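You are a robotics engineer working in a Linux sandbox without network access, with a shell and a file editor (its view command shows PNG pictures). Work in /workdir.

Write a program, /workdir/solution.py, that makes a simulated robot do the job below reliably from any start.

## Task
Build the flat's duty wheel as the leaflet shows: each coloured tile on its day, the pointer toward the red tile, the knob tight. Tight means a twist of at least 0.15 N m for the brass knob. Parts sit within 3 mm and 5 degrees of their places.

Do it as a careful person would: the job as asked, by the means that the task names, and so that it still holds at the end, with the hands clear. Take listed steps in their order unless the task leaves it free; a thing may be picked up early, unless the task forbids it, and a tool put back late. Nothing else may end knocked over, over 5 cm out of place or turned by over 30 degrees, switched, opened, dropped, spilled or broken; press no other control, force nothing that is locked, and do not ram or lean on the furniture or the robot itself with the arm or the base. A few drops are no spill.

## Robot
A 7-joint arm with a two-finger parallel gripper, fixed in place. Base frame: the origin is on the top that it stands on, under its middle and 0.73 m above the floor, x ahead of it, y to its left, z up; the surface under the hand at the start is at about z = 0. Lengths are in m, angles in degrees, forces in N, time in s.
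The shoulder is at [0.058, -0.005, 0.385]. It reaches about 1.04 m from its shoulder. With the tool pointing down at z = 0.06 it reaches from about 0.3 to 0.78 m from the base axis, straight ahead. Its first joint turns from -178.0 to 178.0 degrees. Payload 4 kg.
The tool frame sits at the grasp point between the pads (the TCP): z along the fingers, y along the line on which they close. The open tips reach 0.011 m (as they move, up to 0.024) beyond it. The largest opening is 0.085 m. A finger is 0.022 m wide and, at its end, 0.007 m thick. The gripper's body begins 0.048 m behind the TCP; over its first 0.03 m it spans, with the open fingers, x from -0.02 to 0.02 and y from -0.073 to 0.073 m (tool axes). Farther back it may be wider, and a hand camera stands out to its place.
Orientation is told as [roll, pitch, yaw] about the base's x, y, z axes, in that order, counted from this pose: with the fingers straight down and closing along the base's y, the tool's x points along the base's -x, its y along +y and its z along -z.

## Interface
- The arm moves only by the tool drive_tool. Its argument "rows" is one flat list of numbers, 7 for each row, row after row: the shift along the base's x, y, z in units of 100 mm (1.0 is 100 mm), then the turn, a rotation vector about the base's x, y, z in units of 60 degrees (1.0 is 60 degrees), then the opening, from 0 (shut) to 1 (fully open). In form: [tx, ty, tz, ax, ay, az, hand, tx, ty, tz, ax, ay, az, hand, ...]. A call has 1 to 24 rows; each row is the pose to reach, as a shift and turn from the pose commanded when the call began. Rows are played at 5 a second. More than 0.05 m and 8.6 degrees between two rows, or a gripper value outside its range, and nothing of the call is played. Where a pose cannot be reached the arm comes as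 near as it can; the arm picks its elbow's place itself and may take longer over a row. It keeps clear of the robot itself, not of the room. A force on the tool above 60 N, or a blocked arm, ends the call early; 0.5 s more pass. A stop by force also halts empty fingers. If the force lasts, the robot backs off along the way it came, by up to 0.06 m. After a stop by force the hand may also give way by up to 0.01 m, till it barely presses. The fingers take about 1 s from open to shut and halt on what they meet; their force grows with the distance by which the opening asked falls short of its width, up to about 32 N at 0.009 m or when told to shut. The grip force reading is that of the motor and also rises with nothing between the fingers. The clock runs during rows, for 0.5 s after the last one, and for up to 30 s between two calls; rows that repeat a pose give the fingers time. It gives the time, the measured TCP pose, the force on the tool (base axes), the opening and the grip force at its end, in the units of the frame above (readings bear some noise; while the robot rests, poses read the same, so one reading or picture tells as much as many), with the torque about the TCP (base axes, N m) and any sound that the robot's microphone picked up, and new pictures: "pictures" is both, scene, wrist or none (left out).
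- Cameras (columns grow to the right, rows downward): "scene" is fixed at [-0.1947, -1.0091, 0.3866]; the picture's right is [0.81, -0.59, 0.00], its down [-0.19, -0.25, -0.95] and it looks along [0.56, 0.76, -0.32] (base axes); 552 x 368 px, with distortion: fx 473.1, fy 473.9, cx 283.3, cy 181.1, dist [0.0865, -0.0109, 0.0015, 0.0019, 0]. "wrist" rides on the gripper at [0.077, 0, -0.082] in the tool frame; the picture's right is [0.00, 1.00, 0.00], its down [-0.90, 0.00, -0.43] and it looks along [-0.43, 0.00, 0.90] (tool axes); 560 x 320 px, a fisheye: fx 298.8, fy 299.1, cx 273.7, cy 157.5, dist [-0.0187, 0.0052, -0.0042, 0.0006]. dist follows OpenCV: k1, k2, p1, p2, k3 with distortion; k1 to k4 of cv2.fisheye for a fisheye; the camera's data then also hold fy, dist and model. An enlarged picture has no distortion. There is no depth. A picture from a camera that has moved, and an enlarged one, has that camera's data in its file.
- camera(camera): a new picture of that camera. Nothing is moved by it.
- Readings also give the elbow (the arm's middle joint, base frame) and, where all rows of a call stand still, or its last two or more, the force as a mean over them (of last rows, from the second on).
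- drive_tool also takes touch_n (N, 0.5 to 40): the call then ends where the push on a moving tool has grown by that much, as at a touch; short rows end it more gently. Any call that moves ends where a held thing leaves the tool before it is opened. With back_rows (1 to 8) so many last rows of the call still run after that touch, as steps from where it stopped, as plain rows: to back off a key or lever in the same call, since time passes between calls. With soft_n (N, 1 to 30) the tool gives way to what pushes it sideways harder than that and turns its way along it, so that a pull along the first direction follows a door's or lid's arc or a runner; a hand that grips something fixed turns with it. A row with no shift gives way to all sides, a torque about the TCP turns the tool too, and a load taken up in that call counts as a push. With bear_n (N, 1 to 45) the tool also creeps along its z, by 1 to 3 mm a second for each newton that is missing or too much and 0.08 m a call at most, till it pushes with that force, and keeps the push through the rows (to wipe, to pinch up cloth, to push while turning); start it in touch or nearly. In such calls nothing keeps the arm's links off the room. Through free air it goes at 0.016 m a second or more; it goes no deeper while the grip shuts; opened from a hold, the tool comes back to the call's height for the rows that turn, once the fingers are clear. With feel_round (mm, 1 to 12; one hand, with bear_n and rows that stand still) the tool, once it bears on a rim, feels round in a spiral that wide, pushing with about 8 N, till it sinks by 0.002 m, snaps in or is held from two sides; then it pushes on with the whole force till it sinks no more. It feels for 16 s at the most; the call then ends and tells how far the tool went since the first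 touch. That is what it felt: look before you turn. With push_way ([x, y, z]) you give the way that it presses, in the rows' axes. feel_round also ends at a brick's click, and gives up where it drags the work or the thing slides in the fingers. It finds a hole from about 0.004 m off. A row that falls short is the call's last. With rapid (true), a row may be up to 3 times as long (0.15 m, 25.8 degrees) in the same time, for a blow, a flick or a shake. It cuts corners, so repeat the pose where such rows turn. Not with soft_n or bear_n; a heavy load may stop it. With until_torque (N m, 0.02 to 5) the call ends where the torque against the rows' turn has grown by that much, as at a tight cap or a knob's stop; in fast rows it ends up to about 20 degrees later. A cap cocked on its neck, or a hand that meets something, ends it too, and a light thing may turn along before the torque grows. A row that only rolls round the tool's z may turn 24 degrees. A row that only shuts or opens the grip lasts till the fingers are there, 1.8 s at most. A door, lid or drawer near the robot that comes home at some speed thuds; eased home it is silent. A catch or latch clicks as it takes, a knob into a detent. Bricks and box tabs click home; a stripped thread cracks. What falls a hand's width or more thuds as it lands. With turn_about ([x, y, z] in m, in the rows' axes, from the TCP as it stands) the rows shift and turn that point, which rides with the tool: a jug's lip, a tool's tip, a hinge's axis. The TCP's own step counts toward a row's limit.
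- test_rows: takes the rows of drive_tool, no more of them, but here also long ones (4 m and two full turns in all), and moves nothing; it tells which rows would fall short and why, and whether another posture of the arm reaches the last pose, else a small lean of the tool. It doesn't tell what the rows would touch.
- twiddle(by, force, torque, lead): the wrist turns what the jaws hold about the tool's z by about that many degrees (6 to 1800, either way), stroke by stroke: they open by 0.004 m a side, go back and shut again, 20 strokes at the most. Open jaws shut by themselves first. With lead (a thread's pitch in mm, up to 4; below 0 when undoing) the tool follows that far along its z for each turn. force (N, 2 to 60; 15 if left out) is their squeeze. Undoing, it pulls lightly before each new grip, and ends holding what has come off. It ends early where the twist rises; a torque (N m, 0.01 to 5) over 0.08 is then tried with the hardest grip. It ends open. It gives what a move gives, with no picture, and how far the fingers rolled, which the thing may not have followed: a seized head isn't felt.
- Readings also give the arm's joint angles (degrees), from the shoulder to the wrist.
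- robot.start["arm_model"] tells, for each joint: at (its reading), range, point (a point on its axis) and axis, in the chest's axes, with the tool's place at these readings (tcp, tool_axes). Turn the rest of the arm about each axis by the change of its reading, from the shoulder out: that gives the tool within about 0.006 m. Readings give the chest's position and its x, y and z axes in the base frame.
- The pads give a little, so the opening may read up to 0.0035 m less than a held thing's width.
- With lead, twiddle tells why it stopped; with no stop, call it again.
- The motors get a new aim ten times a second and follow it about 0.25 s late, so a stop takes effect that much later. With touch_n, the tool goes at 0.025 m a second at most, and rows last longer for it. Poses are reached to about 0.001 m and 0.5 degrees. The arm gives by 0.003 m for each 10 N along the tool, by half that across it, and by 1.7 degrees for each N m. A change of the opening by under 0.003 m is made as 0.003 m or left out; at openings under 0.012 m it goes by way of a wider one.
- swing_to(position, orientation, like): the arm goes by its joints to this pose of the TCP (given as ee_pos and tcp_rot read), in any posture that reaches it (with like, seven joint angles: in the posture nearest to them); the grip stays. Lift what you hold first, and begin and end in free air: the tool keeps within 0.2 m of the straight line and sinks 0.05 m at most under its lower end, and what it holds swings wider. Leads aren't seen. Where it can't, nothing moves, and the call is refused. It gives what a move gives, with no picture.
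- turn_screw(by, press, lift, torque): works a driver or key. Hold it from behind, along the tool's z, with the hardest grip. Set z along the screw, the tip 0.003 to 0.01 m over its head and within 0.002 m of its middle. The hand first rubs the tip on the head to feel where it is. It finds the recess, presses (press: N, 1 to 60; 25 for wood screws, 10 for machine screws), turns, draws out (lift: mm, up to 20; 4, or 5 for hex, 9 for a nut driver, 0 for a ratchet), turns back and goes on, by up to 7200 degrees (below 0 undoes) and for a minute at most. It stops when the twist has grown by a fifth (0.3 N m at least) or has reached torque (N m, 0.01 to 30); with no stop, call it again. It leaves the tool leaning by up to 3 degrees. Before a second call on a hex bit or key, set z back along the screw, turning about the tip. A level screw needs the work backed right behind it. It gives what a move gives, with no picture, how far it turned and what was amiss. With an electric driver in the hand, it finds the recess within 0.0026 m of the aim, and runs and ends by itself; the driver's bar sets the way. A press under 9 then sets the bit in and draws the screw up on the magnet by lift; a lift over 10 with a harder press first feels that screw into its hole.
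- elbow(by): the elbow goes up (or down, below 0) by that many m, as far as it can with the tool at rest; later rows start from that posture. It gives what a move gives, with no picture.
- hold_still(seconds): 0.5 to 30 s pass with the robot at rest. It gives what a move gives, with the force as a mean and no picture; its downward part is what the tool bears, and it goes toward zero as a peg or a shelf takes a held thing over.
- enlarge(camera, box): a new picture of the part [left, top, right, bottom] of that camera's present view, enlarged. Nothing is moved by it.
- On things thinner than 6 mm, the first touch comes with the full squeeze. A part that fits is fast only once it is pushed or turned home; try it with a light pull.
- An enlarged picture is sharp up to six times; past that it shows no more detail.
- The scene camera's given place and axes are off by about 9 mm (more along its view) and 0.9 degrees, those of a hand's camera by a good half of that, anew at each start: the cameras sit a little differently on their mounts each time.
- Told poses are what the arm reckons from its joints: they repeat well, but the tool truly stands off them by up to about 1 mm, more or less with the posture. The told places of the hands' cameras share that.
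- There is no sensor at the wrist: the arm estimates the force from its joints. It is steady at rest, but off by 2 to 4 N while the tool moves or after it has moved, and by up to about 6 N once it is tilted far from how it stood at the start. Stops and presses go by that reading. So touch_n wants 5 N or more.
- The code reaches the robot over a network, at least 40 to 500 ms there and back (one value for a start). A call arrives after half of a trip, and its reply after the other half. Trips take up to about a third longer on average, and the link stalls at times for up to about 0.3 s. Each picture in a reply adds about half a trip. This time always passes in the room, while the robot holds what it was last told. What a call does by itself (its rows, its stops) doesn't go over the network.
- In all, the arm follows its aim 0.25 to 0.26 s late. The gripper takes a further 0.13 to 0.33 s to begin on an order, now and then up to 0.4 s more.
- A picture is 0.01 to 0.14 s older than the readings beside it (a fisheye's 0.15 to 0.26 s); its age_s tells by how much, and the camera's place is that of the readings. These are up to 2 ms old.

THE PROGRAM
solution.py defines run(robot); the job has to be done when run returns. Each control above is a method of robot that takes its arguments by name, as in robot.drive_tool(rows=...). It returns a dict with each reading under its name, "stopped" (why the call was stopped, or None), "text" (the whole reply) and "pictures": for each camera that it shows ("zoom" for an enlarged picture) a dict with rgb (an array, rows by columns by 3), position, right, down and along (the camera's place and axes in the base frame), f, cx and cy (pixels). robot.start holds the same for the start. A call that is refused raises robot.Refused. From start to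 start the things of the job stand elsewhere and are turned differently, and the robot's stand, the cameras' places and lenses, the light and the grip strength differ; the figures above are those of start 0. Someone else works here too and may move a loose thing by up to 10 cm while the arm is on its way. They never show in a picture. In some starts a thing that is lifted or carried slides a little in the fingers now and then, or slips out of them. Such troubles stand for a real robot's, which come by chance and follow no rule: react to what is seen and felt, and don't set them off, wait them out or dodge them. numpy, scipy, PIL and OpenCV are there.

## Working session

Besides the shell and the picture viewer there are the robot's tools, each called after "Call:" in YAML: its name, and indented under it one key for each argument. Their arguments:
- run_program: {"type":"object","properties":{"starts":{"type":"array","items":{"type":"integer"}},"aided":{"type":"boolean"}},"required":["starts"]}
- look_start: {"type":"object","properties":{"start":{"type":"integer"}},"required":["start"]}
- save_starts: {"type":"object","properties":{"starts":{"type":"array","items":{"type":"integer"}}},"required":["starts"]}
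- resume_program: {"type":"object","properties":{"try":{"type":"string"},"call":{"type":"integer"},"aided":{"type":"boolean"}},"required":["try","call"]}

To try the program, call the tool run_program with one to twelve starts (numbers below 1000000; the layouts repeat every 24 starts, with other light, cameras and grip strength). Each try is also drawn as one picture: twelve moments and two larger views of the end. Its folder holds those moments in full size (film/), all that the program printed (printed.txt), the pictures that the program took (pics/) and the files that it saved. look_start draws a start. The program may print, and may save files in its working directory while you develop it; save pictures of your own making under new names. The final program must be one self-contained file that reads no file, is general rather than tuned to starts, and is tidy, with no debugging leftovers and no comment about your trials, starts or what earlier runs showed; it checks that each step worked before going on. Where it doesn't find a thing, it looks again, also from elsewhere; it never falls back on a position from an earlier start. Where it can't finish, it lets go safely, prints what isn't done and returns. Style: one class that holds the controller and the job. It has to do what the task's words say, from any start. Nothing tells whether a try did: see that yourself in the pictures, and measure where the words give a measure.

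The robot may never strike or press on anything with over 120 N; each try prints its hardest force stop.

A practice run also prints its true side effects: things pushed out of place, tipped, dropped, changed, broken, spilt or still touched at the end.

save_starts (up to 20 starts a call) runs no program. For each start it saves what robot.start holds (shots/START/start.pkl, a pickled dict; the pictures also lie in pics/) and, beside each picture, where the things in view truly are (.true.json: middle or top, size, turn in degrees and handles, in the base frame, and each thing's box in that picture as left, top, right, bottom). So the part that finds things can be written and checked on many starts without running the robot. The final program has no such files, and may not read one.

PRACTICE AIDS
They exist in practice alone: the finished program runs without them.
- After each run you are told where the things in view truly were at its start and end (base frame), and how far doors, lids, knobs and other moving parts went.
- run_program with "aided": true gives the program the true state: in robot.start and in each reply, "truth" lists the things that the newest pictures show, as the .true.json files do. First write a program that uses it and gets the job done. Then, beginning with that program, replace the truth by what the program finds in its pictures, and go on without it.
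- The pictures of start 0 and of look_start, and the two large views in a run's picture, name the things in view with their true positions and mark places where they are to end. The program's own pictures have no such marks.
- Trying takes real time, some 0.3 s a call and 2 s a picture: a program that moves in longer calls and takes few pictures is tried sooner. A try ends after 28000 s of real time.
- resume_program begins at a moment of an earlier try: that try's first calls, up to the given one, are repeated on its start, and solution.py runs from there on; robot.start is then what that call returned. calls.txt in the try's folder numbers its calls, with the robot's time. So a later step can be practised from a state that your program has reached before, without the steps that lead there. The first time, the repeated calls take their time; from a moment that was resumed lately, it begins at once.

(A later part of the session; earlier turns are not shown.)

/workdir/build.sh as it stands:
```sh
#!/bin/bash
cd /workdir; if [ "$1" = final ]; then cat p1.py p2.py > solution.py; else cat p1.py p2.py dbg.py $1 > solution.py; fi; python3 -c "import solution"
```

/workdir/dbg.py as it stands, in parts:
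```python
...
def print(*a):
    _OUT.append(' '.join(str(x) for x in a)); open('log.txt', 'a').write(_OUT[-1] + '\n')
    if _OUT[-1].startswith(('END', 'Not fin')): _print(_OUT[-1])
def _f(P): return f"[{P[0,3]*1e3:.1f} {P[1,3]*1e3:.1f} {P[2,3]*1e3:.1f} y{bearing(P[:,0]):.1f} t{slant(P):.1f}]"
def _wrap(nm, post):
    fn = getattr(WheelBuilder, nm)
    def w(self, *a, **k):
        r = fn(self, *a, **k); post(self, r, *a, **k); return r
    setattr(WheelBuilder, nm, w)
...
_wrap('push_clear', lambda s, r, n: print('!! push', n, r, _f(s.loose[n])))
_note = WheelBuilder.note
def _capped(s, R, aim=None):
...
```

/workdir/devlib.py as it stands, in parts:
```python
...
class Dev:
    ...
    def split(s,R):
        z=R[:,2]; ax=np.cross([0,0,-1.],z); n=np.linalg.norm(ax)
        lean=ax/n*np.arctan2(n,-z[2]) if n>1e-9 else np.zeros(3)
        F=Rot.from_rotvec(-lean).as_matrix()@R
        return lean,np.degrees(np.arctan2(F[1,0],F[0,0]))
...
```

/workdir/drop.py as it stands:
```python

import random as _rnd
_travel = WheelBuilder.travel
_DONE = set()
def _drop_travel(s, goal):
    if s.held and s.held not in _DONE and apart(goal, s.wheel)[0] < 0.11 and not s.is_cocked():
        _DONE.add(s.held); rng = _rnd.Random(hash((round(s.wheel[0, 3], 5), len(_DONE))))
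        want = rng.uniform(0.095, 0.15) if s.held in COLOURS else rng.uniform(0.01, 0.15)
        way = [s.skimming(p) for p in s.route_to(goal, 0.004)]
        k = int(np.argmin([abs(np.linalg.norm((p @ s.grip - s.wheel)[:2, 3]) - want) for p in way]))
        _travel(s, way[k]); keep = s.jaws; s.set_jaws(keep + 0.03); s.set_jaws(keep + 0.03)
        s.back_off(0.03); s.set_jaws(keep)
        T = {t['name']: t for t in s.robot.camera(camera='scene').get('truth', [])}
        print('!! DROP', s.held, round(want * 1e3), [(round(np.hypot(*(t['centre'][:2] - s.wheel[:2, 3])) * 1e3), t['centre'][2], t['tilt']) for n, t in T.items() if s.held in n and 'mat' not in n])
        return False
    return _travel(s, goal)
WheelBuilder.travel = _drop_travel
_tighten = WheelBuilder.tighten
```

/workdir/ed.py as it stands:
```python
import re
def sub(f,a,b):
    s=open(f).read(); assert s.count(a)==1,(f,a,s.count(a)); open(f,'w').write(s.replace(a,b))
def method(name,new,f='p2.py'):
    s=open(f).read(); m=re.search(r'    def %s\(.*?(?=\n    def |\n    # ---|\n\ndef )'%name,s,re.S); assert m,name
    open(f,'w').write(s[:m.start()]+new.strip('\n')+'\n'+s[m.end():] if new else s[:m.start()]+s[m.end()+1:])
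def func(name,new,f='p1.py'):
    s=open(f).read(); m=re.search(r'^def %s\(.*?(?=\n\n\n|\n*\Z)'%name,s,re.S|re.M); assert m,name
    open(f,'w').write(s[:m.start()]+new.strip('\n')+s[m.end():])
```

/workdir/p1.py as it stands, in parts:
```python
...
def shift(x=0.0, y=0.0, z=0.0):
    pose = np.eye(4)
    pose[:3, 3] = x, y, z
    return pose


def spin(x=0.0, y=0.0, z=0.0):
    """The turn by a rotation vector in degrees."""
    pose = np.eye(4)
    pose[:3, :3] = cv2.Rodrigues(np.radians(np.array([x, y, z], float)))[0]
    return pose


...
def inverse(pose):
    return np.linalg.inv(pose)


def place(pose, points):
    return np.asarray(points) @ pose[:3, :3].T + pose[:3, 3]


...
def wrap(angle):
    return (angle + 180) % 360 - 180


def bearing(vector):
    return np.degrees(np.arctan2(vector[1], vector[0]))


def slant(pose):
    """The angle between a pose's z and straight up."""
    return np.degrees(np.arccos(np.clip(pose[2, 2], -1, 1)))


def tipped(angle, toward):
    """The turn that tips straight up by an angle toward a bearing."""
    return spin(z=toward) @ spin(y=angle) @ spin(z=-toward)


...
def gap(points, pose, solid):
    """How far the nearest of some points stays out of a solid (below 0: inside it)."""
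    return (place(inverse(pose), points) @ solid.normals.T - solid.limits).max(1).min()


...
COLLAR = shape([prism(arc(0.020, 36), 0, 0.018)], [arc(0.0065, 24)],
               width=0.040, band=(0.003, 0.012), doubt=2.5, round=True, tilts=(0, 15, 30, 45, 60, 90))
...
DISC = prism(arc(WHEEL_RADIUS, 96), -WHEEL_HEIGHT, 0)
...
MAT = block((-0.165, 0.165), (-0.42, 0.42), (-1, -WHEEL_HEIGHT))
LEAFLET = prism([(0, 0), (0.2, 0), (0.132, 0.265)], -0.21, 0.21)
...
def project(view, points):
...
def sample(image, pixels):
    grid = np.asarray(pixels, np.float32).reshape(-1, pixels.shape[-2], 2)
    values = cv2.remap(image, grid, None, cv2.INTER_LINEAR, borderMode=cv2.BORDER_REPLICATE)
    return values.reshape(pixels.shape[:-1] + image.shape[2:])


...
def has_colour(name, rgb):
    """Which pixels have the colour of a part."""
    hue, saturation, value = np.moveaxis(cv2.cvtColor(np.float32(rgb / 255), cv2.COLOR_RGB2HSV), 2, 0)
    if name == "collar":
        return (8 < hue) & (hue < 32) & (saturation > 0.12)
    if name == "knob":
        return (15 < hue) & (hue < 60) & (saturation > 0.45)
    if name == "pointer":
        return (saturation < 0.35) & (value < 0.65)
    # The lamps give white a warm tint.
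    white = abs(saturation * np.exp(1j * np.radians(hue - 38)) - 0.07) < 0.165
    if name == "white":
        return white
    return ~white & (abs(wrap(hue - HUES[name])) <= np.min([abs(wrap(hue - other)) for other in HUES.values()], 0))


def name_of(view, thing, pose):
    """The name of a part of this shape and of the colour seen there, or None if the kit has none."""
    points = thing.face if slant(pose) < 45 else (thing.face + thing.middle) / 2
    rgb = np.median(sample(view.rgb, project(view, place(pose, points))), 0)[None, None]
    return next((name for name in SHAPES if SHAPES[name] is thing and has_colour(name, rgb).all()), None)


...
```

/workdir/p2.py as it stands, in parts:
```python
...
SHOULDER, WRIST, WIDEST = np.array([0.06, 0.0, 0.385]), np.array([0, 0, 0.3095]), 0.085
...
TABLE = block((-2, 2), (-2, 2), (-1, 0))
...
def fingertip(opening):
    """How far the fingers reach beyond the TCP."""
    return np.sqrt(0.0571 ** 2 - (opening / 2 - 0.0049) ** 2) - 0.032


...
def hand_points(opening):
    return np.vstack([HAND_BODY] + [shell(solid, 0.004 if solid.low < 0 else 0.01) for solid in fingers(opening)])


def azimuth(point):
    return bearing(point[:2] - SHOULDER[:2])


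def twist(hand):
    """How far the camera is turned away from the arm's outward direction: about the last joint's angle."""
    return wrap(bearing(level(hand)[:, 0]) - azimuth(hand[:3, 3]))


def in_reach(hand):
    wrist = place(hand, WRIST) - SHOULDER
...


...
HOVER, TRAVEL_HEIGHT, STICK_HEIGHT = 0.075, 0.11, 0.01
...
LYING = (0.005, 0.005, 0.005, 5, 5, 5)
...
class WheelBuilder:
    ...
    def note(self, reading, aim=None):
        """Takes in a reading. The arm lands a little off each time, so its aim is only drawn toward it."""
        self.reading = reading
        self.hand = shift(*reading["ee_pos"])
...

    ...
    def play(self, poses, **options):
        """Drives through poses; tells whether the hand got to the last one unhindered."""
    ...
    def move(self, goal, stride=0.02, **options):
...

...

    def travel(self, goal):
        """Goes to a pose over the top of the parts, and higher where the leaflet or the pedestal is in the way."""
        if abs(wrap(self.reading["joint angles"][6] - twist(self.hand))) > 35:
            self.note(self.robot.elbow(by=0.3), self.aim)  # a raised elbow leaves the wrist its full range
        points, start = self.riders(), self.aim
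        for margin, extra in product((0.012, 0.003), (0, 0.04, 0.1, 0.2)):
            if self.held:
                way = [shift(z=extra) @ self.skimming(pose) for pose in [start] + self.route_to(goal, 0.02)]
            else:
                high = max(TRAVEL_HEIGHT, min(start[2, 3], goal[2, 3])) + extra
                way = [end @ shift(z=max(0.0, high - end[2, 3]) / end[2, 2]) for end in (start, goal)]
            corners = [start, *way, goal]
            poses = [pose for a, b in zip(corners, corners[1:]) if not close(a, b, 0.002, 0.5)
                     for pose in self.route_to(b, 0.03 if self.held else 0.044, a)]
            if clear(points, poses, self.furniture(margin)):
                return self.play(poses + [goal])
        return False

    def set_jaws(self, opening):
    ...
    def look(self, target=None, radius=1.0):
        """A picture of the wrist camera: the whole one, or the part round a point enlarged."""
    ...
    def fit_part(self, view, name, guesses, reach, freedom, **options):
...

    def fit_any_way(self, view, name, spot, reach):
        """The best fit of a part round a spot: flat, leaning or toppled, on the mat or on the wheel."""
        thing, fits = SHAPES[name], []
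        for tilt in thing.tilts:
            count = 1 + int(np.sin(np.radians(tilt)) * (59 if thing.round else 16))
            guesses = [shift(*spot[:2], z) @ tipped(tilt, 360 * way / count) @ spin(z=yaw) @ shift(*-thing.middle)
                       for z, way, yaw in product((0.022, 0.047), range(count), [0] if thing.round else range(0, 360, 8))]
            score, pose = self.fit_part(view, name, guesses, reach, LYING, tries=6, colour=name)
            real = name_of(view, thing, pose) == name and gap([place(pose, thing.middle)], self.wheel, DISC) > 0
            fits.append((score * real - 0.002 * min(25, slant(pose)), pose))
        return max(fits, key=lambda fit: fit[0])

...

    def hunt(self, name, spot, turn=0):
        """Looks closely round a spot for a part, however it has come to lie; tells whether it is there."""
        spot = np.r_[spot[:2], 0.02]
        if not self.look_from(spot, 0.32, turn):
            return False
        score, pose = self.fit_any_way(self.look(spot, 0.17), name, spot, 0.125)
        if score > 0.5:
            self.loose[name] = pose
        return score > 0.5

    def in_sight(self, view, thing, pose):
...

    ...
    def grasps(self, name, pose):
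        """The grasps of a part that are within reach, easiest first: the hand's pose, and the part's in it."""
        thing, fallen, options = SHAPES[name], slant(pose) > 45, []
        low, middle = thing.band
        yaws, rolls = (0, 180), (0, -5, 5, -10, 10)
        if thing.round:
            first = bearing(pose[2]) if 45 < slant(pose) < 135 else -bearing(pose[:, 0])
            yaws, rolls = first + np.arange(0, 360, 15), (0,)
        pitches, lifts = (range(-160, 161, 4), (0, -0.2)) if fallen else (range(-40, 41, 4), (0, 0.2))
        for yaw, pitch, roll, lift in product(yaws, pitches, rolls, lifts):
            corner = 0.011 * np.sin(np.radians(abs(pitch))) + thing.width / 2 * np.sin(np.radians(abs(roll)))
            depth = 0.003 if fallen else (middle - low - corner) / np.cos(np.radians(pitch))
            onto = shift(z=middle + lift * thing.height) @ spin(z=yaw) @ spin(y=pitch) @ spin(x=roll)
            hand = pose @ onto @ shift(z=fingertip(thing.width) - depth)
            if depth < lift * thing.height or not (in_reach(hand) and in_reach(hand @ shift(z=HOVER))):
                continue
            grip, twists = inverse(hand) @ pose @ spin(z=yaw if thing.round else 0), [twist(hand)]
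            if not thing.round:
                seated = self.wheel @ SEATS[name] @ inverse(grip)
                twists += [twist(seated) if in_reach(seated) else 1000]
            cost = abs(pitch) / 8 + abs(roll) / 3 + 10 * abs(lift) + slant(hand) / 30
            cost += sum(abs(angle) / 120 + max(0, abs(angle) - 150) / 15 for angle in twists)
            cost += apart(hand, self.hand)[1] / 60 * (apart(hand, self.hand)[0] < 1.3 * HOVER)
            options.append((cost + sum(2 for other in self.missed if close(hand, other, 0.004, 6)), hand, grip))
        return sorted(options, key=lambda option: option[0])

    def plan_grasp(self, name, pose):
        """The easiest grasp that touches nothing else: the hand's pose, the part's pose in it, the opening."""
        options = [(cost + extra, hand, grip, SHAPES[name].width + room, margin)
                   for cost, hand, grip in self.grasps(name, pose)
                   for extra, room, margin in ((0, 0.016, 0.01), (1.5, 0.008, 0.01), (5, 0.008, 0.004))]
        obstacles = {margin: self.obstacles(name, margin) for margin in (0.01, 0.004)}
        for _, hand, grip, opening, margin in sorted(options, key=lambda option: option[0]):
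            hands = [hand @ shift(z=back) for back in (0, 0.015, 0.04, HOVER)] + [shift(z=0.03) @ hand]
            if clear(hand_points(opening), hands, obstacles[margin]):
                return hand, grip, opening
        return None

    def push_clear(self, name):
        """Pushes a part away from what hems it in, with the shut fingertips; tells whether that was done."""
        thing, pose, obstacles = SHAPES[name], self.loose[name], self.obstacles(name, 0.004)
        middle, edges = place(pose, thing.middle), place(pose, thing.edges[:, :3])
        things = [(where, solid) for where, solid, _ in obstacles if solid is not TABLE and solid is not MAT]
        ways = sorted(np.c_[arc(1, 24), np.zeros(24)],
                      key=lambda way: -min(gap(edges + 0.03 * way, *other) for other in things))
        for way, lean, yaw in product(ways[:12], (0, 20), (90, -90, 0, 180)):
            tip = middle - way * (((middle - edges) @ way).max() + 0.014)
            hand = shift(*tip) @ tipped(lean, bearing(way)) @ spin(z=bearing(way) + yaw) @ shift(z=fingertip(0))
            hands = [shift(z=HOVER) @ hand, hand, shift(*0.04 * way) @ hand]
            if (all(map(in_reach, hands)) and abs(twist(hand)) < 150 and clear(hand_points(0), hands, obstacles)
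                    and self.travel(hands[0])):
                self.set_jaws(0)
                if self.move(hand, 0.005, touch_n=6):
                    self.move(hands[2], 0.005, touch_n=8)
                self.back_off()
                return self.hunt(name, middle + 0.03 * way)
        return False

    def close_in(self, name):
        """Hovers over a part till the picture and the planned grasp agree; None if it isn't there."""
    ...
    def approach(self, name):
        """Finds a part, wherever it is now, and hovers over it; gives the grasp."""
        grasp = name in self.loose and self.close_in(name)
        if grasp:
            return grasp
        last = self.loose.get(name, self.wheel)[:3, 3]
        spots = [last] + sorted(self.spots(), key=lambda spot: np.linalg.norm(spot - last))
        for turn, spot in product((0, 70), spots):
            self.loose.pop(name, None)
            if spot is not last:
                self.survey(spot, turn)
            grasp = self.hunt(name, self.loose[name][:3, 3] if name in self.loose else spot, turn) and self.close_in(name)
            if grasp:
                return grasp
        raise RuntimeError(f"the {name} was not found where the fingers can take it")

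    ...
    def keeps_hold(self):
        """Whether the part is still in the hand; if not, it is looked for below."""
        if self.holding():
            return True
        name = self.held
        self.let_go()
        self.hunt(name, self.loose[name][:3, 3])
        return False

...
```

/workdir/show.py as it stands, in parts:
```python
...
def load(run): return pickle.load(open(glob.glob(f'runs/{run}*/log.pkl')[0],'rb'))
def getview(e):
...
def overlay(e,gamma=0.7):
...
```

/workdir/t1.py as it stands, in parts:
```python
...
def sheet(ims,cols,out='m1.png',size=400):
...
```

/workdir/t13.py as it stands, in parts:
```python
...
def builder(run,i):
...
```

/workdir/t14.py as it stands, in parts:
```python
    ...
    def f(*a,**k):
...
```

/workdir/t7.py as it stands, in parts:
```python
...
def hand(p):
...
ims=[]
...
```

```bash
cd /workdir; python3 - <<'E'
from ed import *
sub('p2.py','''    def travel(self, goal):
        """Goes to a pose over the top of the parts, and higher where the leaflet or the pedestal is in the way."""
        if abs(wrap(self.reading["joint angles"][6] - twist(self.hand))) > 35:
            self.note(self.robot.elbow(by=0.3), self.aim)  # a raised elbow leaves the wrist its full range
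''','''    def unwind(self):
        """Rises clear of everything and swings into the posture in which the wrist has its full range."""
        self.move(shift(z=max(0.0, 0.36 - self.aim[2, 3])) @ self.aim, 0.04)
        way = azimuth(self.hand[:3, 3])
        spot = place(shift(*SHOULDER[:2]) @ spin(z=way), [0.4, 0, 0.36])
        self.note(self.robot.swing_to(position=spot.tolist(), orientation=[0, 0, wrap(way + 180)],
                                      like=[way, 20, 0, 85, 0, 75, 0]))

    def travel(self, goal):
        """Goes to a pose, from a better posture if a joint runs out on the way; tells whether it got there."""
        if abs(wrap(self.reading["joint angles"][6] - twist(self.hand))) > 35:
            self.note(self.robot.elbow(by=0.3), self.aim)
        poses = self.way_to(goal)
        if not poses or self.play(poses):
            return bool(poses)
        if self.reading["stopped"]:
            return False
        self.unwind()
        poses = self.way_to(goal)
        return bool(poses) and self.play(poses)

    def way_to(self, goal):
        """A way over the top of the parts, and higher where the leaflet or the pedestal is near; None if there is none."""
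''')
sub('p2.py','''                return self.play(poses + [goal])
        return False
''','''                return poses + [goal]
        return None
''')
sub('dbg.py',"""_note = WheelBuilder.note""","""_wrap('unwind', lambda s, r: print('!! unwind', s.reading['joint angles'], _f(s.hand)))
_note = WheelBuilder.note""")
E
./build.sh topple.py; sed -n '261,495p' runs/020_start46/log.txt | grep -v "play n[0-9]*  .*err [0-2]\.[0-9] 0\." | awk '!/#[0-9]+ knob/ || $3>0.62' | cut -c1-135 | grep -v "survey\|STOP None" | head -40; grep -c "STOP None" runs/017_*/log.txt | tr '\n' ' '
```

```text
  #31 knob 0.91 [288.0 -90.4 11.2 y-0.1 t5.3] knob  
  #31 knob 0.91 [280.6 -93.8 3.7 y0.6 t12.0] knob  
  #31 knob 0.90 [280.1 -93.9 2.8 y1.0 t13.1] knob  
  #31 knob 0.70 [274.0 -93.4 -3.4 y0.0 t29.9] knob  
  #31 knob 0.78 [285.5 -92.6 36.0 y-179.1 t175.2] knob  
hunt ['knob'] True t318
  plan knob ('[287.0 -93.1 44.8 y-14.6 t5.2]', 8, '[1.3 0.0 -33.7 y-0.0 t4.0]', 0.048)
  #32 knob 0.76 [284.2 -95.5 -0.2 y-1.0 t1.8] knob  
  #32 knob 0.76 [284.1 -95.5 -0.2 y-0.5 t2.0] knob  
  #32 knob 0.82 [284.8 -96.0 36.2 y178.9 t179.2] knob  
  plan knob ('[296.5 -99.6 34.0 y-17.3 t36.8]', 6, '[-11.2 0.0 -5.6 y-180.0 t144.0]', 0.048)
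  #33 knob 0.89 [287.3 -96.0 35.8 y178.5 t179.5] knob  
  plan knob ('[299.0 -99.9 33.9 y-18.2 t35.6]', 5, '[-11.2 -0.0 -5.6 y180.0 t144.0]', 0.048)
    t340 play n8 {'touch_n': 8} [299.0 -99.5 34.1 y-18.2 t35.5] err 0.4 0.1 F[0.8, -1.5, -0.4] o0.048 j7 145.2 
    t343 play n5 {'touch_n': 8} [299.8 -99.8 51.3 y-18.2 t35.5] err 0.8 0.0 F[-2.0, -1.6, -3.9] o0.0314 j7 145.4 
take ['knob'] True t343
set_aside [] None t352
  plan knob ('[339.3 -82.6 53.8 y-133.2 t59.0]', -105, '[17.6 0.0 -28.1 y0.0 t68.0]', 0.048)
  #34 knob 0.73 [336.4 -93.2 0.3 y1.8 t1.4] knob  
  #34 knob 0.71 [335.8 -92.9 0.8 y3.8 t1.6] knob  
  #34 knob 0.88 [336.3 -92.8 36.6 y-177.6 t179.8] knob  
  plan knob ('[346.7 -101.5 33.7 y-40.2 t40.1]', -21, '[-12.2 0.0 -6.5 y180.0 t140.0]', 0.048)
  #36 knob 0.87 [331.6 -91.7 -3.9 y1.2 t13.2] knob  
  #36 knob 0.90 [330.8 -92.6 -3.0 y0.6 t15.5] knob  
  #36 knob 0.89 [329.3 -91.9 -3.1 y0.2 t19.1] knob  
  #36 knob 0.64 [319.5 -90.8 -11.1 y5.4 t44.0] knob  
  #36 knob 0.72 [338.8 -93.8 41.8 y-179.4 t176.0] knob  
hunt ['knob'] True t375
  plan knob ('[340.1 -93.4 34.5 y-15.4 t11.6]', 3, '[-1.7 0.0 -38.6 y0.0 t4.0]', 0.048)
  #37 knob 0.70 [336.1 -93.7 -1.5 y3.6 t1.7] knob  
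  #37 knob 0.69 [336.4 -93.9 -1.6 y4.3 t1.3] knob  
  #37 knob 0.85 [337.2 -93.6 35.6 y-177.1 t179.1] knob  
  plan knob ('[347.3 -98.1 34.2 y-24.4 t32.8]', -5, '[-10.1 -0.0 -4.9 y180.0 t148.0]', 0.048)
  #38 knob 0.80 [338.1 -93.5 35.2 y-175.8 t179.2] knob  
  plan knob ('[347.2 -97.1 34.7 y-22.0 t28.5]', -3, '[-8.9 0.0 -4.2 y180.0 t152.0]', 0.048)
    t395 play n7 {'touch_n': 8} [346.9 -96.9 34.5 y-22.1 t28.5] err 0.4 0.2 F[0.4, -1.9, 0.1] o0.0483 j7 144.5 
    t398 play n5 {'touch_n': 8} [347.1 -97.6 51.9 y-22.1 t28.5] err 0.7 0.1 F[-0.4, -1.4, -3.4] o0.032 j7 144.7 
take ['knob'] True t398
    t403 play n11 {'touch_n': 6} [348.2 -93.1 34.6 y4.2 t28.7] err 12.0 0.3 F[-0.2, -1.1, 1.4] o0.032 j7 156.1 STOP stopped in row 8: t
set_aside [] None t406
runs/017_start25/log.txt:0 runs/017_start26/log.txt:0 runs/017_start27/log.txt:0 runs/017_start29/log.txt:0 runs/017_start30/log.txt:0 runs/017_start31/log.txt:0 runs/017_start32/log.txt:0 runs/017_start34/log.txt:0 runs/017_start36/log.txt:0 runs/017_start37/log.txt:0 runs/017_start38/log.txt:0 runs/017_start39/log.txt:0 
```

```bash
cd /workdir; cat >> drop.py <<'E'
_fit0 = WheelBuilder.fit
def _fit1(s, name):
    if name == 'white': s.unwind()
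    _fit0(s, name)
WheelBuilder.fit = _fit1
E
./build.sh drop.py; cp p1.py p1_v4c.py; cp p2.py p2_v4c.py
```

```text
(no output)
```

Call:
run_program:
  starts: [38,40,41,42]
  aided: true

```text
start 38: the program ran to its end; ended at 630 s after 271 calls; force stops 0; side effects: none; picture: runs/021_start38/film.png
truly, at the start (base frame, m): red duty tile middle [0.441, -0.53, 0.016], turned -117.0 degrees; blue duty tile middle [0.285, 0.005, 0.016], turned -102.0 degrees; white duty tile middle [0.301, -0.696, 0.016], turned 82.0 degrees; green duty tile middle [0.464, -0.144, 0.015], turned -87.0 degrees; orange duty tile middle [0.373, 0.047, 0.016], turned 89.0 degrees; purple duty tile middle [0.285, -0.525, 0.016], turned -99.0 degrees; yellow duty tile middle [0.285, -0.125, 0.016], turned -87.0 degrees; wooden collar middle [0.185, -0.125, 0.017], turned -90.0 degrees; black pointer middle [0.195, -0.642, 0.023], turned -180.0 degrees; brass knob middle [0.185, -0.015, 0.021], turned -90.0 degrees; duty wheel base middle [0.309, -0.325, 0.037], turned -90.0 degrees; grey craft mat middle [0.295, -0.325, 0.009], turned -90.0 degrees
truly, at the end (base frame, m): red duty tile middle [0.368, -0.318, 0.034], turned -89.0 degrees; blue duty tile middle [0.343, -0.374, 0.034], turned -140.0 degrees; white duty tile middle [0.284, -0.388, 0.034], turned 168.0 degrees; green duty tile middle [0.484, -0.099, 0.012], turned -97.0 degrees; orange duty tile middle [0.373, 0.047, 0.016], turned 89.0 degrees; purple duty tile middle [0.282, -0.535, 0.016], turned -115.0 degrees; yellow duty tile middle [0.284, -0.125, 0.016], turned -87.0 degrees; wooden collar middle [0.185, -0.125, 0.017], turned -90.0 degrees; black pointer middle [0.195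, -0.642, 0.023], turned -180.0 degrees; brass knob middle [0.184, -0.015, 0.021], turned -90.0 degrees; duty wheel base middle [0.311, -0.319, 0.037], turned -89.0 degrees; grey craft mat middle [0.295, -0.325, 0.009], turned -90.0 degrees
Not finished: the green was not found where the fingers can take it. Still to do: green, orange, purple, yellow, collar, pointer, knob
END t 630.0 seated 3

start 40: the program ran to its end; ended at 838 s after 385 calls; force stops 0; side effects: none; picture: runs/021_start40/film.png
truly, at the start (base frame, m): red duty tile middle [0.415, -0.483, 0.016], turned 121.0 degrees; blue duty tile middle [0.285, 0.055, 0.016], turned -102.0 degrees; white duty tile middle [0.272, -0.566, 0.016], turned 114.0 degrees; green duty tile middle [0.436, -0.059, 0.016], turned 5.0 degrees; orange duty tile middle [0.401, 0.029, 0.016], turned 22.0 degrees; purple duty tile middle [0.297, -0.454, 0.016], turned -151.0 degrees; yellow duty tile middle [0.285, -0.075, 0.016], turned -87.0 degrees; wooden collar middle [0.185, -0.075, 0.017], turned -90.0 degrees; black pointer middle [0.195, -0.592, 0.023], turned -180.0 degrees; brass knob middle [0.185, 0.035, 0.021], turned -90.0 degrees; duty wheel leaflet middle [0.619, -0.205, 0.133], turned -94.0 degrees; duty wheel base middle [0.309, -0.275, 0.037], turned -90.0 degrees; grey craft mat middle [0.295, -0.275, 0.009], turned -90.0 degrees
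truly, at the end (base frame, m): red duty tile middle [0.365, -0.275, 0.034], turned -90.0 degrees; blue duty tile middle [0.338, -0.33, 0.034], turned -142.0 degrees; white duty tile middle [0.279, -0.343, 0.034], turned 167.0 degrees; green duty tile middle [0.231, -0.305, 0.034], turned 116.0 degrees; orange duty tile middle [0.232, -0.244, 0.034], turned 64.0 degrees; purple duty tile middle [0.279, -0.207, 0.034], turned 13.0 degrees; yellow duty tile middle [0.338, -0.221, 0.034], turned -39.0 degrees; wooden collar middle [0.295, -0.275, 0.035], turned -127.0 degrees; black pointer middle [0.312, -0.275, 0.049], turned -90.0 degrees; brass knob middle [0.295, -0.275, 0.067], turned 107.0 degrees; duty wheel base middle [0.308, -0.275, 0.037], turned -90.0 degrees; grey craft mat middle [0.295, -0.275, 0.009], turned -90.0 degrees; duty wheel leaflet middle [0.619, -0.205, 0.133], turned -94.0 degrees
END t 837.5 seated 10

start 41: the program ran to its end; ended at 395 s after 137 calls; force stops 0; side effects: none; picture: runs/021_start41/film.png
truly, at the start (base frame, m): red duty tile middle [0.405, -0.524, 0.016], turned 179.0 degrees; blue duty tile middle [0.374, -0.05, 0.016], turned -175.0 degrees; white duty tile middle [0.349, -0.709, 0.016], turned -76.0 degrees; green duty tile middle [0.396, -0.14, 0.016], turned 42.0 degrees; orange duty tile middle [0.399, 0.048, 0.016], turned -177.0 degrees; purple duty tile middle [0.285, -0.525, 0.016], turned -99.0 degrees; yellow duty tile middle [0.285, -0.125, 0.016], turned -87.0 degrees; wooden collar middle [0.121, -0.439, 0.014], turned -22.0 degrees; black pointer middle [0.195, -0.642, 0.023], turned -180.0 degrees; brass knob middle [0.185, -0.015, 0.021], turned -90.0 degrees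; duty wheel leaflet middle [0.624, -0.277, 0.133], turned -77.0 degrees; duty wheel base middle [0.309, -0.325, 0.037], turned -90.0 degrees
truly, at the end (base frame, m): red duty tile middle [0.41, -0.41, 0.034], turned -124.0 degrees; blue duty tile middle [0.374, -0.05, 0.016], turned -175.0 degrees; white duty tile middle [0.349, -0.709, 0.016], turned -76.0 degrees; green duty tile middle [0.396, -0.14, 0.016], turned 42.0 degrees; orange duty tile middle [0.399, 0.048, 0.016], turned -177.0 degrees; purple duty tile middle [0.285, -0.525, 0.016], turned -99.0 degrees; yellow duty tile middle [0.285, -0.125, 0.016], turned -87.0 degrees; wooden collar middle [0.121, -0.439, 0.014], turned -22.0 degrees; black pointer middle [0.195, -0.642, 0.023], turned -180.0 degrees; brass knob middle [0.185, -0.015, 0.021], turned -90.0 degrees; duty wheel leaflet middle [0.624, -0.277, 0.133], turned -77.0 degrees
Not finished: the red was not found where the fingers can take it. Still to do: red, blue, white, green, orange, purple, yellow, collar, pointer, knob
END t 394.6 seated 0

start 42: the program ran to its end; ended at 2233 s after 830 calls; force stops 1, the hardest at 60 N; side effects: none; picture: runs/021_start42/film.png
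truly, at the start (base frame, m): red duty tile middle [0.397, -0.529, 0.016], turned 109.0 degrees; blue duty tile middle [0.304, -0.017, 0.016], turned -68.0 degrees; white duty tile middle [0.273, -0.666, 0.016], turned 1.0 degrees; green duty tile middle [0.38, -0.125, 0.016], turned -76.0 degrees; orange duty tile middle [0.42, 0.033, 0.016], turned 40.0 degrees; purple duty tile middle [0.285, -0.525, 0.016], turned -99.0 degrees; yellow duty tile middle [0.285, -0.125, 0.016], turned -87.0 degrees; wooden collar middle [0.185, -0.125, 0.017], turned -90.0 degrees; black pointer middle [0.195, -0.642, 0.023], turned -180.0 degrees; brass knob middle [0.185, -0.015, 0.021], turned -90.0 degrees; duty wheel base middle [0.309, -0.325, 0.037], turned -90.0 degrees; grey craft mat middle [0.295, -0.325, 0.009], turned -90.0 degrees
truly, at the end (base frame, m): red duty tile middle [0.365, -0.325, 0.034], turned -90.0 degrees; blue duty tile middle [0.339, -0.379, 0.034], turned -140.0 degrees; white duty tile middle [0.28, -0.393, 0.034], turned 168.0 degrees; green duty tile middle [0.233, -0.355, 0.034], turned 116.0 degrees; orange duty tile middle [0.232, -0.295, 0.034], turned 64.0 degrees; purple duty tile middle [0.28, -0.257, 0.034], turned 13.0 degrees; yellow duty tile middle [0.339, -0.27, 0.034], turned -39.0 degrees; wooden collar middle [0.285, -0.313, 0.046], turned -158.0 degrees; black pointer middle [0.195, -0.642, 0.023], turned -180.0 degrees; brass knob middle [0.185, -0.015, 0.021], turned -90.0 degrees; duty wheel base middle [0.309, -0.325, 0.037], turned -90.0 degrees; grey craft mat middle [0.295, -0.325, 0.009], turned -90.0 degrees; duty wheel leaflet middle [0.635, -0.299, 0.133], turned -105.0 degrees
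Not finished: the collar was not found where the fingers can take it. Still to do: collar, pointer, knob
END t 2233.2 seated 7
```

```bash
cd /workdir; cat > lg.sh <<'E'
#!/bin/bash
# lg.sh run_start from count : compact log
awk -v n=$2 'NR>=n{print NR": "$0}' runs/$1/log.txt | grep -v "play n[0-9]*  .*err [0-2]\.[0-9] 0\." | awk '!/#[0-9]+ [a-z]+ 0\./ || $4>'${4:-0.55} | sed -E 's/stopped in row ([0-9]+): the force on the tool changed.*/TOUCH \1/; s/ j7 [-0-9.]+//; s/\{.touch_n.: /{/' | cut -c1-150 | head -$3
E
chmod +x lg.sh; grep -h "DROP\|unwind" runs/021_start38/log.txt runs/021_start41/log.txt | cut -c1-120; n=$(grep -n "fit \['white" runs/021_start38/log.txt | cut -d: -f1); ./lg.sh 021_start38 $n 26; echo; n=$(grep -n "DROP red" runs/021_start41/log.txt | cut -d: -f1); ./lg.sh 021_start41 $((n-8)) 22 0.4
```

```text
!! DROP red 117 [(127, 0.028, 32)]
!! DROP blue 133 [(136, 0.027, 19)]
!! unwind [-57.8, 15.4, -5.2, 97.4, 1.6, 67.2, -1.5] [296.8 -322.6 359.5 y-53.8 t0.1]
!! DROP white 131 [(135, 0.026, 25)]
!! DROP red 117 [(143, 0.034, 90)]
241: fit ['white'] None t300
242:   plan green ('[463.0 -144.8 28.0 y93.5 t0.0]', 113, '[0.0 0.0 -24.1 y-180.0 t0.0]', 0.068)
244:   #37 green 0.81 [463.2 -144.3 7.8 y-86.8 t16.3] green  
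245:   plan green ('[467.9 -144.4 35.9 y93.2 t6.3]', 113, '[0.0 1.6 -28.4 y-180.0 t10.0]', 0.06)
247:   #38 green 0.85 [463.7 -144.0 7.6 y-86.6 t15.8] green  
248:   plan green ('[468.1 -144.3 35.8 y93.4 t5.8]', 113, '[0.0 1.6 -28.4 y-180.0 t10.0]', 0.06)
250:     t312 play n7 {8} [468.0 -144.5 35.6 y93.4 t5.9] err 0.3 0.1 F[-0.7, 0.5, -0.3] o0.0605 
251:     t315 play n2  [470.7 -145.2 41.1 y93.4 t5.1] err 6.1 0.8 F[-1.0, 0.9, 1.5] o0.0401 STOP stopped in row 2: the held thing left the tool; the c
255:   #39 green 0.87 [474.6 -145.1 7.8 y-86.2 t4.0] green  
256:   #39 green 0.88 [472.5 -144.5 7.9 y-86.3 t11.7] green  
257:   #39 green 0.87 [472.4 -144.7 8.9 y-86.3 t12.8] green  
258: hunt ['green'] True t322
259: !! take ['green'] False t322
260:   plan green ('[472.6 -143.9 36.2 y93.8 t7.5]', 113, '[0.0 1.6 -28.4 y-180.0 t10.0]', 0.06)
262:   #40 green 0.84 [472.7 -144.4 5.5 y-86.7 t12.3] green  
263:   plan green None
266:     t346 play n17 {6} [503.5 -194.8 37.2 y-150.0 t0.2] err 0.6 0.2 F[0.0, 0.9, 0.3] o0.0 
267:     t349 play n10 {8} [483.0 -159.8 37.6 y-150.0 t0.2] err 0.4 0.2 F[-0.1, 0.3, -0.7] o0.0 
270:   #41 green 0.87 [484.6 -99.9 7.2 y-97.2 t4.2] green  
271:   #41 green 0.86 [483.3 -99.1 7.6 y-97.4 t10.2] green  
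272:   #41 green 0.86 [483.2 -99.0 7.5 y-97.4 t10.7] green  
273: hunt ['green'] True t357
274: !! push green True [484.6 -99.9 7.2 y-97.2 t4.2]
275:   plan green None
277:   #42 green 0.81 [484.9 -99.8 8.6 y-97.6 t3.5] green  
278:   #42 green 0.83 [482.3 -99.8 8.4 y-97.2 t13.8] green  

31:     t67 play n8 {8} [404.7 -523.1 63.5 y179.1 t0.1] err 0.5 0.1 F[0.2, -1.9, -0.1] o0.0524 
32: take ['red'] True t67
38: !! DROP red 117 [(143, 0.034, 90)]
45: !! hunt ['red'] False t82
46: !! line_up [] False t82
47: !! push_home [] False t82
48:   plan red ('[387.1 -397.5 102.5 y-125.3 t0.3]', -75, '[-0.0 0.0 -24.1 y-0.0 t0.0]', 0.068)
58: !! hunt ['red'] False t99
60:   #15 survey {'purple': '[285.1 -521.0 3.4 y-99.7 t0.0]', 'yellow': '[284.5 -123.6 11.9 y-86.8 t0.0]', 'collar': '[119.0 -432.3 -5.2 y-1.1 t0.0]',
65: !! hunt ['red'] False t111
67:   #17 survey {'purple': '[285.2 -524.0 8.7 y-99.1 t0.0]', 'yellow': '[286.3 -124.1 10.2 y-87.1 t0.0]', 'collar': '[119.6 -438.3 -2.0 y-2.3 t0.0]',
72: !! hunt ['red'] False t124
74:   #19 survey {'purple': '[285.0 -520.8 3.0 y-99.7 t0.0]', 'yellow': '[286.3 -124.1 10.2 y-87.1 t0.0]', 'collar': '[119.8 -432.6 -4.3 y-0.9 t0.0]',
79: !! hunt ['red'] False t136
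81:   #21 survey {'purple': '[285.0 -520.8 3.0 y-99.7 t0.0]', 'yellow': '[283.5 -122.3 7.3 y-87.8 t0.0]', 'collar': '[119.8 -432.6 -4.3 y-0.9 t0.0]', 
86: !! hunt ['red'] False t149
88:   #23 survey {'purple': '[285.3 -523.9 7.4 y-99.6 t0.0]', 'yellow': '[283.5 -122.3 7.3 y-87.8 t0.0]', 'collar': '[119.8 -432.6 -4.3 y-0.9 t0.0]', 
93: !! hunt ['red'] False t162
95:   #25 survey {'purple': '[284.6 -520.3 2.8 y-100.1 t0.0]', 'yellow': '[283.5 -122.3 7.3 y-87.8 t0.0]', 'collar': '[119.8 -432.6 -4.3 y-0.9 t0.0]',
100: !! hunt ['red'] False t175
102:   #27 survey {'purple': '[283.2 -525.2 12.9 y-99.8 t0.0]', 'yellow': '[283.5 -122.3 7.3 y-87.8 t0.0]', 'collar': '[119.8 -432.6 -4.3 y-0.9 t0.0]'
107: !! hunt ['red'] False t188
```

```bash
cd /workdir; grep -h "DROP" runs/021_start4[02]/log.txt | cut -c9-60 | tr '\n' ';'; echo; n=$(grep -n "DROP collar" runs/021_start42/log.txt | cut -d: -f1); ./lg.sh 021_start42 $n 30 0.75; grep -n -B3 "STOP" runs/021_start42/log.txt | grep -B3 "STOP.*60" | cut -c1-260 | head; grep -c "!! push collar" runs/021_start42/log.txt
```

```text
red 141 [(142, 0.026, 23)];blue 113 [(113, 0.034, 0)];white 110 [(108, 0.034, 0)];green 127 [(135, 0.028, 22)];orange 137 [(131, 0.029, 19)];purple 131 [(133, 0.029, 19)];yellow 109 [(129, 0.028, 32)];collar 32 [(30, 0.044, 30)];pointer 51 [(57, 0.046, 0)];knob 127 [(150, 0.023, 70)];red 108 [(108, 0.034, 0)];blue 113 [(116, 0.036, 30)];white 104 [(103, 0.034, 0)];green 102 [(102, 0.037, 14)];orange 102 [(101, 0.034, 0)];purple 114 [(127, 0.03, 33)];yellow 128 [(129, 0.029, 20)];collar 34 [(15, 0.046, 90)];
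430: !! DROP collar 34 [(15, 0.046, 90)]
440: !! hunt ['collar'] False t557
441: !! line_up [] False t557
442: !! push_home [] False t557
443:   plan collar ('[287.2 -297.5 125.9 y-60.0 t0.1]', -7, '[-0.0 -0.0 -26.1 y-0.0 t0.0]', 0.056)
459: !! hunt ['collar'] False t568
461:   #61 survey {'knob': '[180.2 -11.9 -1.1 y0.5 t0.0]', 'pointer': '[192.2 -629.1 12.6 y-90.6 t0.0]'}
469: hunt ['collar'] True t579
470:   plan collar ('[183.5 -349.3 52.5 y12.3 t30.6]', 83, '[-6.6 0.0 -14.9 y-180.0 t128.0]', 0.056)
480:   #64 survey {'knob': '[185.5 -18.1 8.3 y1.3 t0.0]', 'pointer': '[192.2 -629.1 12.6 y-90.6 t0.0]'}
488: !! hunt ['collar'] False t598
490:   #66 survey {'knob': '[181.5 -12.0 0.4 y-0.0 t0.0]', 'pointer': '[192.2 -629.1 12.6 y-90.6 t0.0]'}
496:   #67 collar 0.84 [102.0 -18.1 41.4 y6.1 t44.9] collar  
498: hunt ['collar'] True t609
499:   plan collar None
508:   plan collar None
509: !! push collar False [100.2 -1.8 42.1 y-1.5 t36.7]
511:   #69 survey {'knob': '[181.5 -12.0 0.4 y-0.0 t0.0]', 'pointer': '[192.2 -629.1 12.6 y-90.6 t0.0]'}
519: hunt ['collar'] True t629
520:   plan collar None
522:   #71 survey {'knob': '[180.3 -12.3 -0.6 y0.1 t0.0]', 'pointer': '[192.2 -629.1 12.6 y-90.6 t0.0]', 'collar': '[273.3 -338.7 -1.5 y5.1 t0.0]'}
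530: hunt ['collar'] True t647
531:   plan collar ('[183.9 -351.7 52.3 y12.5 t30.0]', 83, '[-6.6 0.0 -14.9 y180.0 t128.0]', 0.056)
541:   #74 survey {'knob': '[180.3 -12.3 -0.6 y0.1 t0.0]', 'pointer': '[192.2 -629.1 12.6 y-90.6 t0.0]'}
549: !! hunt ['collar'] False t668
551:   #76 survey {'knob': '[180.3 -12.3 -0.6 y0.1 t0.0]', 'pointer': '[192.4 -628.8 11.7 y-90.9 t0.0]'}
559: hunt ['collar'] True t679
560:   plan collar ('[233.6 -638.9 38.8 y-1.1 t18.3]', 74, '[-11.9 0.0 -21.3 y-0.0 t84.0]', 0.056)
569:   plan collar ('[208.8 -622.9 39.4 y-0.6 t43.7]', 76, '[-0.0 0.0 -26.1 y0.0 t0.0]', 0.056)
579:   #80 survey {'knob': '[180.3 -12.3 -0.6 y0.1 t0.0]', 'pointer': '[198.8 -632.2 13.0 y-91.2 t0.0]'}
174-  plan white ('[281.1 -428.8 55.3 y-34.5 t10.0]', 28, '[0.0 -1.6 -28.4 y-180.0 t10.0]', 0.068)
175-    t252 play n5  [278.3 -433.1 84.5 y-34.5 t9.9] err 0.4 0.1 F[1.2, 2.0, -2.6] o0.0681 j7 26.3 
176-    t254 play n7 {'touch_n': 8} [281.5 -429.1 55.4 y-34.5 t9.9] err 0.5 0.1 F[0.7, 1.8, -0.4] o0.0681 j7 26.0 
177:    t256 play n2  [281.3 -431.0 59.1 y-34.6 t10.0] err 4.3 0.3 F[0.7, 0.7, 1.9] o0.0403 j7 26.3 STOP stopped in row 2: the force on the tool passed its limit at 60 N (the readings are from after the stop); the commanded pose is now the measured one
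6
```

```bash
cd /workdir; sed -n '431,439p' runs/021_start42/log.txt | grep "#" | cut -c1-100; cat > t16.py <<'E'
exec(open('t14.py').read().split("\nif __name__")[0])
L=load('021_start42'); ims=[]
for i in (58,59,67,78):
    e=dict(L[i]); e['fits']=[max(e['fits'],key=lambda f:f[1])]; ims.append(overlay(e))
sheet(ims,4,size=300)
E
python3 t16.py
```

```text
  #58 collar 0.31 [285.7 -313.2 37.5 y-8.3 t3.7] collar  seat [-9.2 10.7 11.5 y-7.8 t3.7]
  #58 collar 0.31 [277.6 -344.2 34.2 y-1.4 t10.3] collar  seat [-17.0 -20.3 8.2 y-0.9 t10.3]
  #58 collar 0.35 [275.6 -304.4 34.5 y0.0 t30.5] collar  seat [-19.4 19.4 8.5 y0.5 t30.5]
  #58 collar 0.40 [276.8 -308.8 33.1 y-7.6 t52.4] collar  seat [-18.1 15.1 7.1 y-7.1 t52.4]
  #58 collar 0.39 [277.3 -309.5 39.1 y-7.7 t53.6] collar  seat [-17.6 14.3 13.1 y-7.2 t53.6]
  #58 collar 0.62 [183.0 -360.9 22.5 y-106.5 t103.0] collar  
```

View /workdir/m1.png

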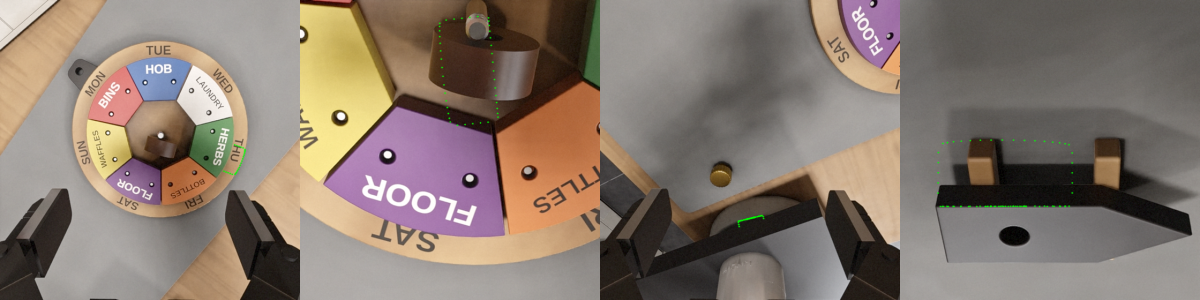

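```bash
cd /workdir; cat > t18.py <<'E'
exec(open('t14.py').read().split("\nif __name__")[0])
for i in (58,59):
    b,e,v=builder('021_start42',i)
    G=[shift(.285,-.313,.046)@tipped(90,a)@shift(*-COLLAR.middle) for a in range(0,180,6)]
    for col in (None,'collar'):
        s,P=b.fit_part(v,'collar',G,.01,LYING,colour=col); print(i,col,round(s,2),(place(P,COLLAR.middle)*1e3).round(),round(slant(P)),round(bearing(P[:2,2])),name_of(v,COLLAR,P))
    px=project(v,np.array([[.285,-.313,.066]])); print(cv2.cvtColor(sample(v.rgb,px)[None]/255,cv2.COLOR_RGB2HSV))
# colours of true collars
H=[]
for d in sorted(glob.glob('runs/017_*')+glob.glob('runs/02[01]_*')):
    L=load(d[5:])
    for e in L:
        f=e['fits']
        if f and f[0][0]=='collar' and f[0][1]>.86 and not e['held']:
            v=getview(e); rgb=np.median(sample(v.rgb,project(v,place(f[0][2],COLLAR.face))),0); H.append(cv2.cvtColor(np.float32(rgb[None,None]/255),cv2.COLOR_RGB2HSV)[0,0]); 
H=np.array(H); print(len(H),np.percentile(H,[0,10,50,90,100],axis=0).round(2).T)
E
python3 t18.py
```

```text
58 None 0.79 [ 285. -312.   47.] 86 111 collar
58 collar 0.79 [ 285. -312.   47.] 86 111 collar
[[[15.63  0.51  0.2 ]]]
59 None 0.75 [ 285. -312.   46.] 90 112 collar
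59 collar 0.75 [ 285. -312.   46.] 90 112 collar
[[[17.54  0.67  0.15]]]
35 [[16.35 17.68 19.6  21.32 22.11]
 [ 0.26  0.38  0.57  0.63  0.78]
 [ 0.09  0.16  0.27  0.49  0.64]]
```

```bash
cd /workdir; python3 - <<'E'
from ed import *
sub('p1.py','return (8 < hue) & (hue < 32) & (saturation > 0.12)','return (8 < hue) & (hue < 28) & (saturation > 0.12) & (value < 0.75)')
sub('p2.py','''            real = name_of(view, thing, pose) == name and gap([place(pose, thing.middle)], self.wheel, DISC) > 0
''','''            real = (name_of(view, thing, pose) == name and self.in_sight(view, thing, pose)
                    and gap([place(pose, thing.middle)], self.wheel, DISC) > 0)
''')
sub('p2.py','def hunt(self, name, spot, turn=0):','def hunt(self, name, spot, reach, turn=0):')
sub('p2.py','self.fit_any_way(self.look(spot, 0.17), name, spot, 0.125)','self.fit_any_way(self.look(spot, reach + 0.05), name, spot, reach)')
sub('p2.py','self.hunt(name, middle + 0.03 * way)','self.hunt(name, middle + 0.03 * way, 0.045)')
sub('p2.py','self.hunt(name, self.loose[name][:3, 3])\n','self.hunt(name, self.loose[name][:3, 3], 0.045)\n')
sub('p2.py','''            grasp = self.hunt(name, self.loose[name][:3, 3] if name in self.loose else spot, turn) and self.close_in(name)
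''','''            near, reach = (self.loose[name][:3, 3], 0.045) if name in self.loose else (spot, 0.125)
            grasp = self.hunt(name, near, reach, turn) and self.close_in(name)
''')
sub('p2.py','yaws, rolls = (0, 180), (0, -5, 5, -10, 10)','yaws, rolls = (0, 180), (0, -5, 5, -10, 10, -15, 15)')
sub('p2.py','''            corner = 0.011 * np.sin(np.radians(abs(pitch))) + thing.width / 2 * np.sin(np.radians(abs(roll)))
            depth = 0.003 if fallen else (middle - low - corner) / np.cos(np.radians(pitch))
            onto = shift(z=middle + lift * thing.height) @ spin(z=yaw) @ spin(y=pitch) @ spin(x=roll)
            hand = pose @ onto @ shift(z=fingertip(thing.width) - depth)
            if depth < lift * thing.height or not (in_reach(hand) and in_reach(hand @ shift(z=HOVER))):
                continue
            grip, twists = inverse(hand) @ pose @ spin(z=yaw if thing.round else 0), [twist(hand)]
''','''            corner = 0.011 * np.sin(np.radians(abs(pitch)))
            depth = 0.003 if fallen else (middle - low - corner) / np.cos(np.radians(pitch))
            hold = shift(z=middle + lift * thing.height) @ spin(z=yaw) @ spin(y=pitch)
            back = shift(z=fingertip(thing.width) - depth)
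            hand = pose @ hold @ spin(x=roll) @ back
            shallow = lift * thing.height + thing.width / 2 * np.sin(np.radians(abs(roll))) - depth > 0.001
            if shallow or not (in_reach(hand) and in_reach(hand @ shift(z=HOVER))):
                continue
            # The pads square the part up as they close, so no roll is left in the grip.
            grip, twists = inverse(hold @ back) @ spin(z=yaw if thing.round else 0), [twist(hand)]
''')
sub('p2.py','''((0, 0.016, 0.01), (1.5, 0.008, 0.01), (5, 0.008, 0.004))]
        obstacles = {margin: self.obstacles(name, margin) for margin in (0.01, 0.004)}''','''((0, 0.016, 0.01), (1.5, 0.008, 0.01), (3, 0.008, 0.003))]
        obstacles = {margin: self.obstacles(name, margin) for margin in (0.01, 0.003)}''')
E
cat > t18.py <<'E'
exec(open('t14.py').read().split("\nif __name__")[0])
for i,r in ((58,.125),(58,.045),(59,.02),(67,.125),(78,.02)):
    b,e,v=builder('021_start42',i); sp=np.array([.287,-.297]) if i<60 else place(e['fits'][0][2],COLLAR.middle)
    s,P=b.fit_any_way(v,'collar',sp,r); print(i,r,round(s,2),(place(P,COLLAR.middle)*1e3).round(),round(slant(P)))
for run,i in (('021_start38',38),('021_start38',40),('018_start38',31)):
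    b,e,v=builder(run,i); P=e['fits'][0][2]; b.loose={'green':P}; g=b.plan_grasp('green',P)
    print(run,i,round(slant(P)),g and (round(slant(g[0])),(g[0][:3,3]*1e3).round(1),(g[1][:3,3]*1e3).round(1),g[2],[round(1e3*gap(place(g[0],hand_points(g[2])),p,s),1) for p,s in((b.leaflet,LEAFLET),(np.eye(4),TABLE),(b.mat,MAT))]))
    for roll in (-15,-10,-5,0):
        H=P@shift(z=.009)@spin(z=180)@spin(x=roll)@shift(z=fingertip(.052)-.006)
        print('   ',roll,round(slant(H)),[round(1e3*gap(place(H,hand_points(.06)),p,s),1) for p,s in((b.leaflet,LEAFLET),(np.eye(4),TABLE),(b.mat,MAT))])
E
python3 t18.py
```

```text
58 0.125 0.34 [ 284. -308.   37.] 52
58 0.045 0.53 [ 243. -308.   29.] 81
59 0.02 0.36 [ 286. -304.   42.] 90
67 0.125 0.75 [ 120. -121.   47.] 84
78 0.02 0.19 [ 240. -643.   49.] 93
021_start38 38 16 (6, array([ 467.6, -144.3,   31.3]), array([  0. ,   0. , -24.1]), 0.06, [np.float64(4.3), np.float64(8.1), np.float64(6.1)])
    -15 1 [np.float64(11.8), np.float64(11.4), np.float64(3.5)]
    -10 6 [np.float64(4.3), np.float64(8.1), np.float64(6.1)]
    -5 11 [np.float64(-3.0), np.float64(4.9), np.float64(8.8)]
    0 16 [np.float64(-9.8), np.float64(1.8), np.float64(11.4)]
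021_start38 40 12 (13, array([ 475.4, -148. ,   31.1]), array([ -1.9,   0. , -26.1]), 0.06, [np.float64(3.6), np.float64(8.3), np.float64(2.6)])
    -15 3 [np.float64(5.6), np.float64(8.2), np.float64(-0.5)]
    -10 2 [np.float64(0.9), np.float64(8.4), np.float64(2.5)]
    -5 7 [np.float64(-6.6), np.float64(5.2), np.float64(5.1)]
    0 12 [np.float64(-13.7), np.float64(2.1), np.float64(7.7)]
018_start38 31 16 (2, array([ 465.6, -144.3,   30.8]), array([  0. ,   0. , -24.1]), 0.068, [np.float64(10.2), np.float64(12.6), np.float64(6.4)])
    -15 2 [np.float64(11.8), np.float64(10.5), np.float64(4.2)]
    -10 6 [np.float64(4.3), np.float64(7.3), np.float64(6.8)]
    -5 11 [np.float64(-2.9), np.float64(4.1), np.float64(9.5)]
    0 16 [np.float64(-9.7), np.float64(1.0), np.float64(12.1)]
```

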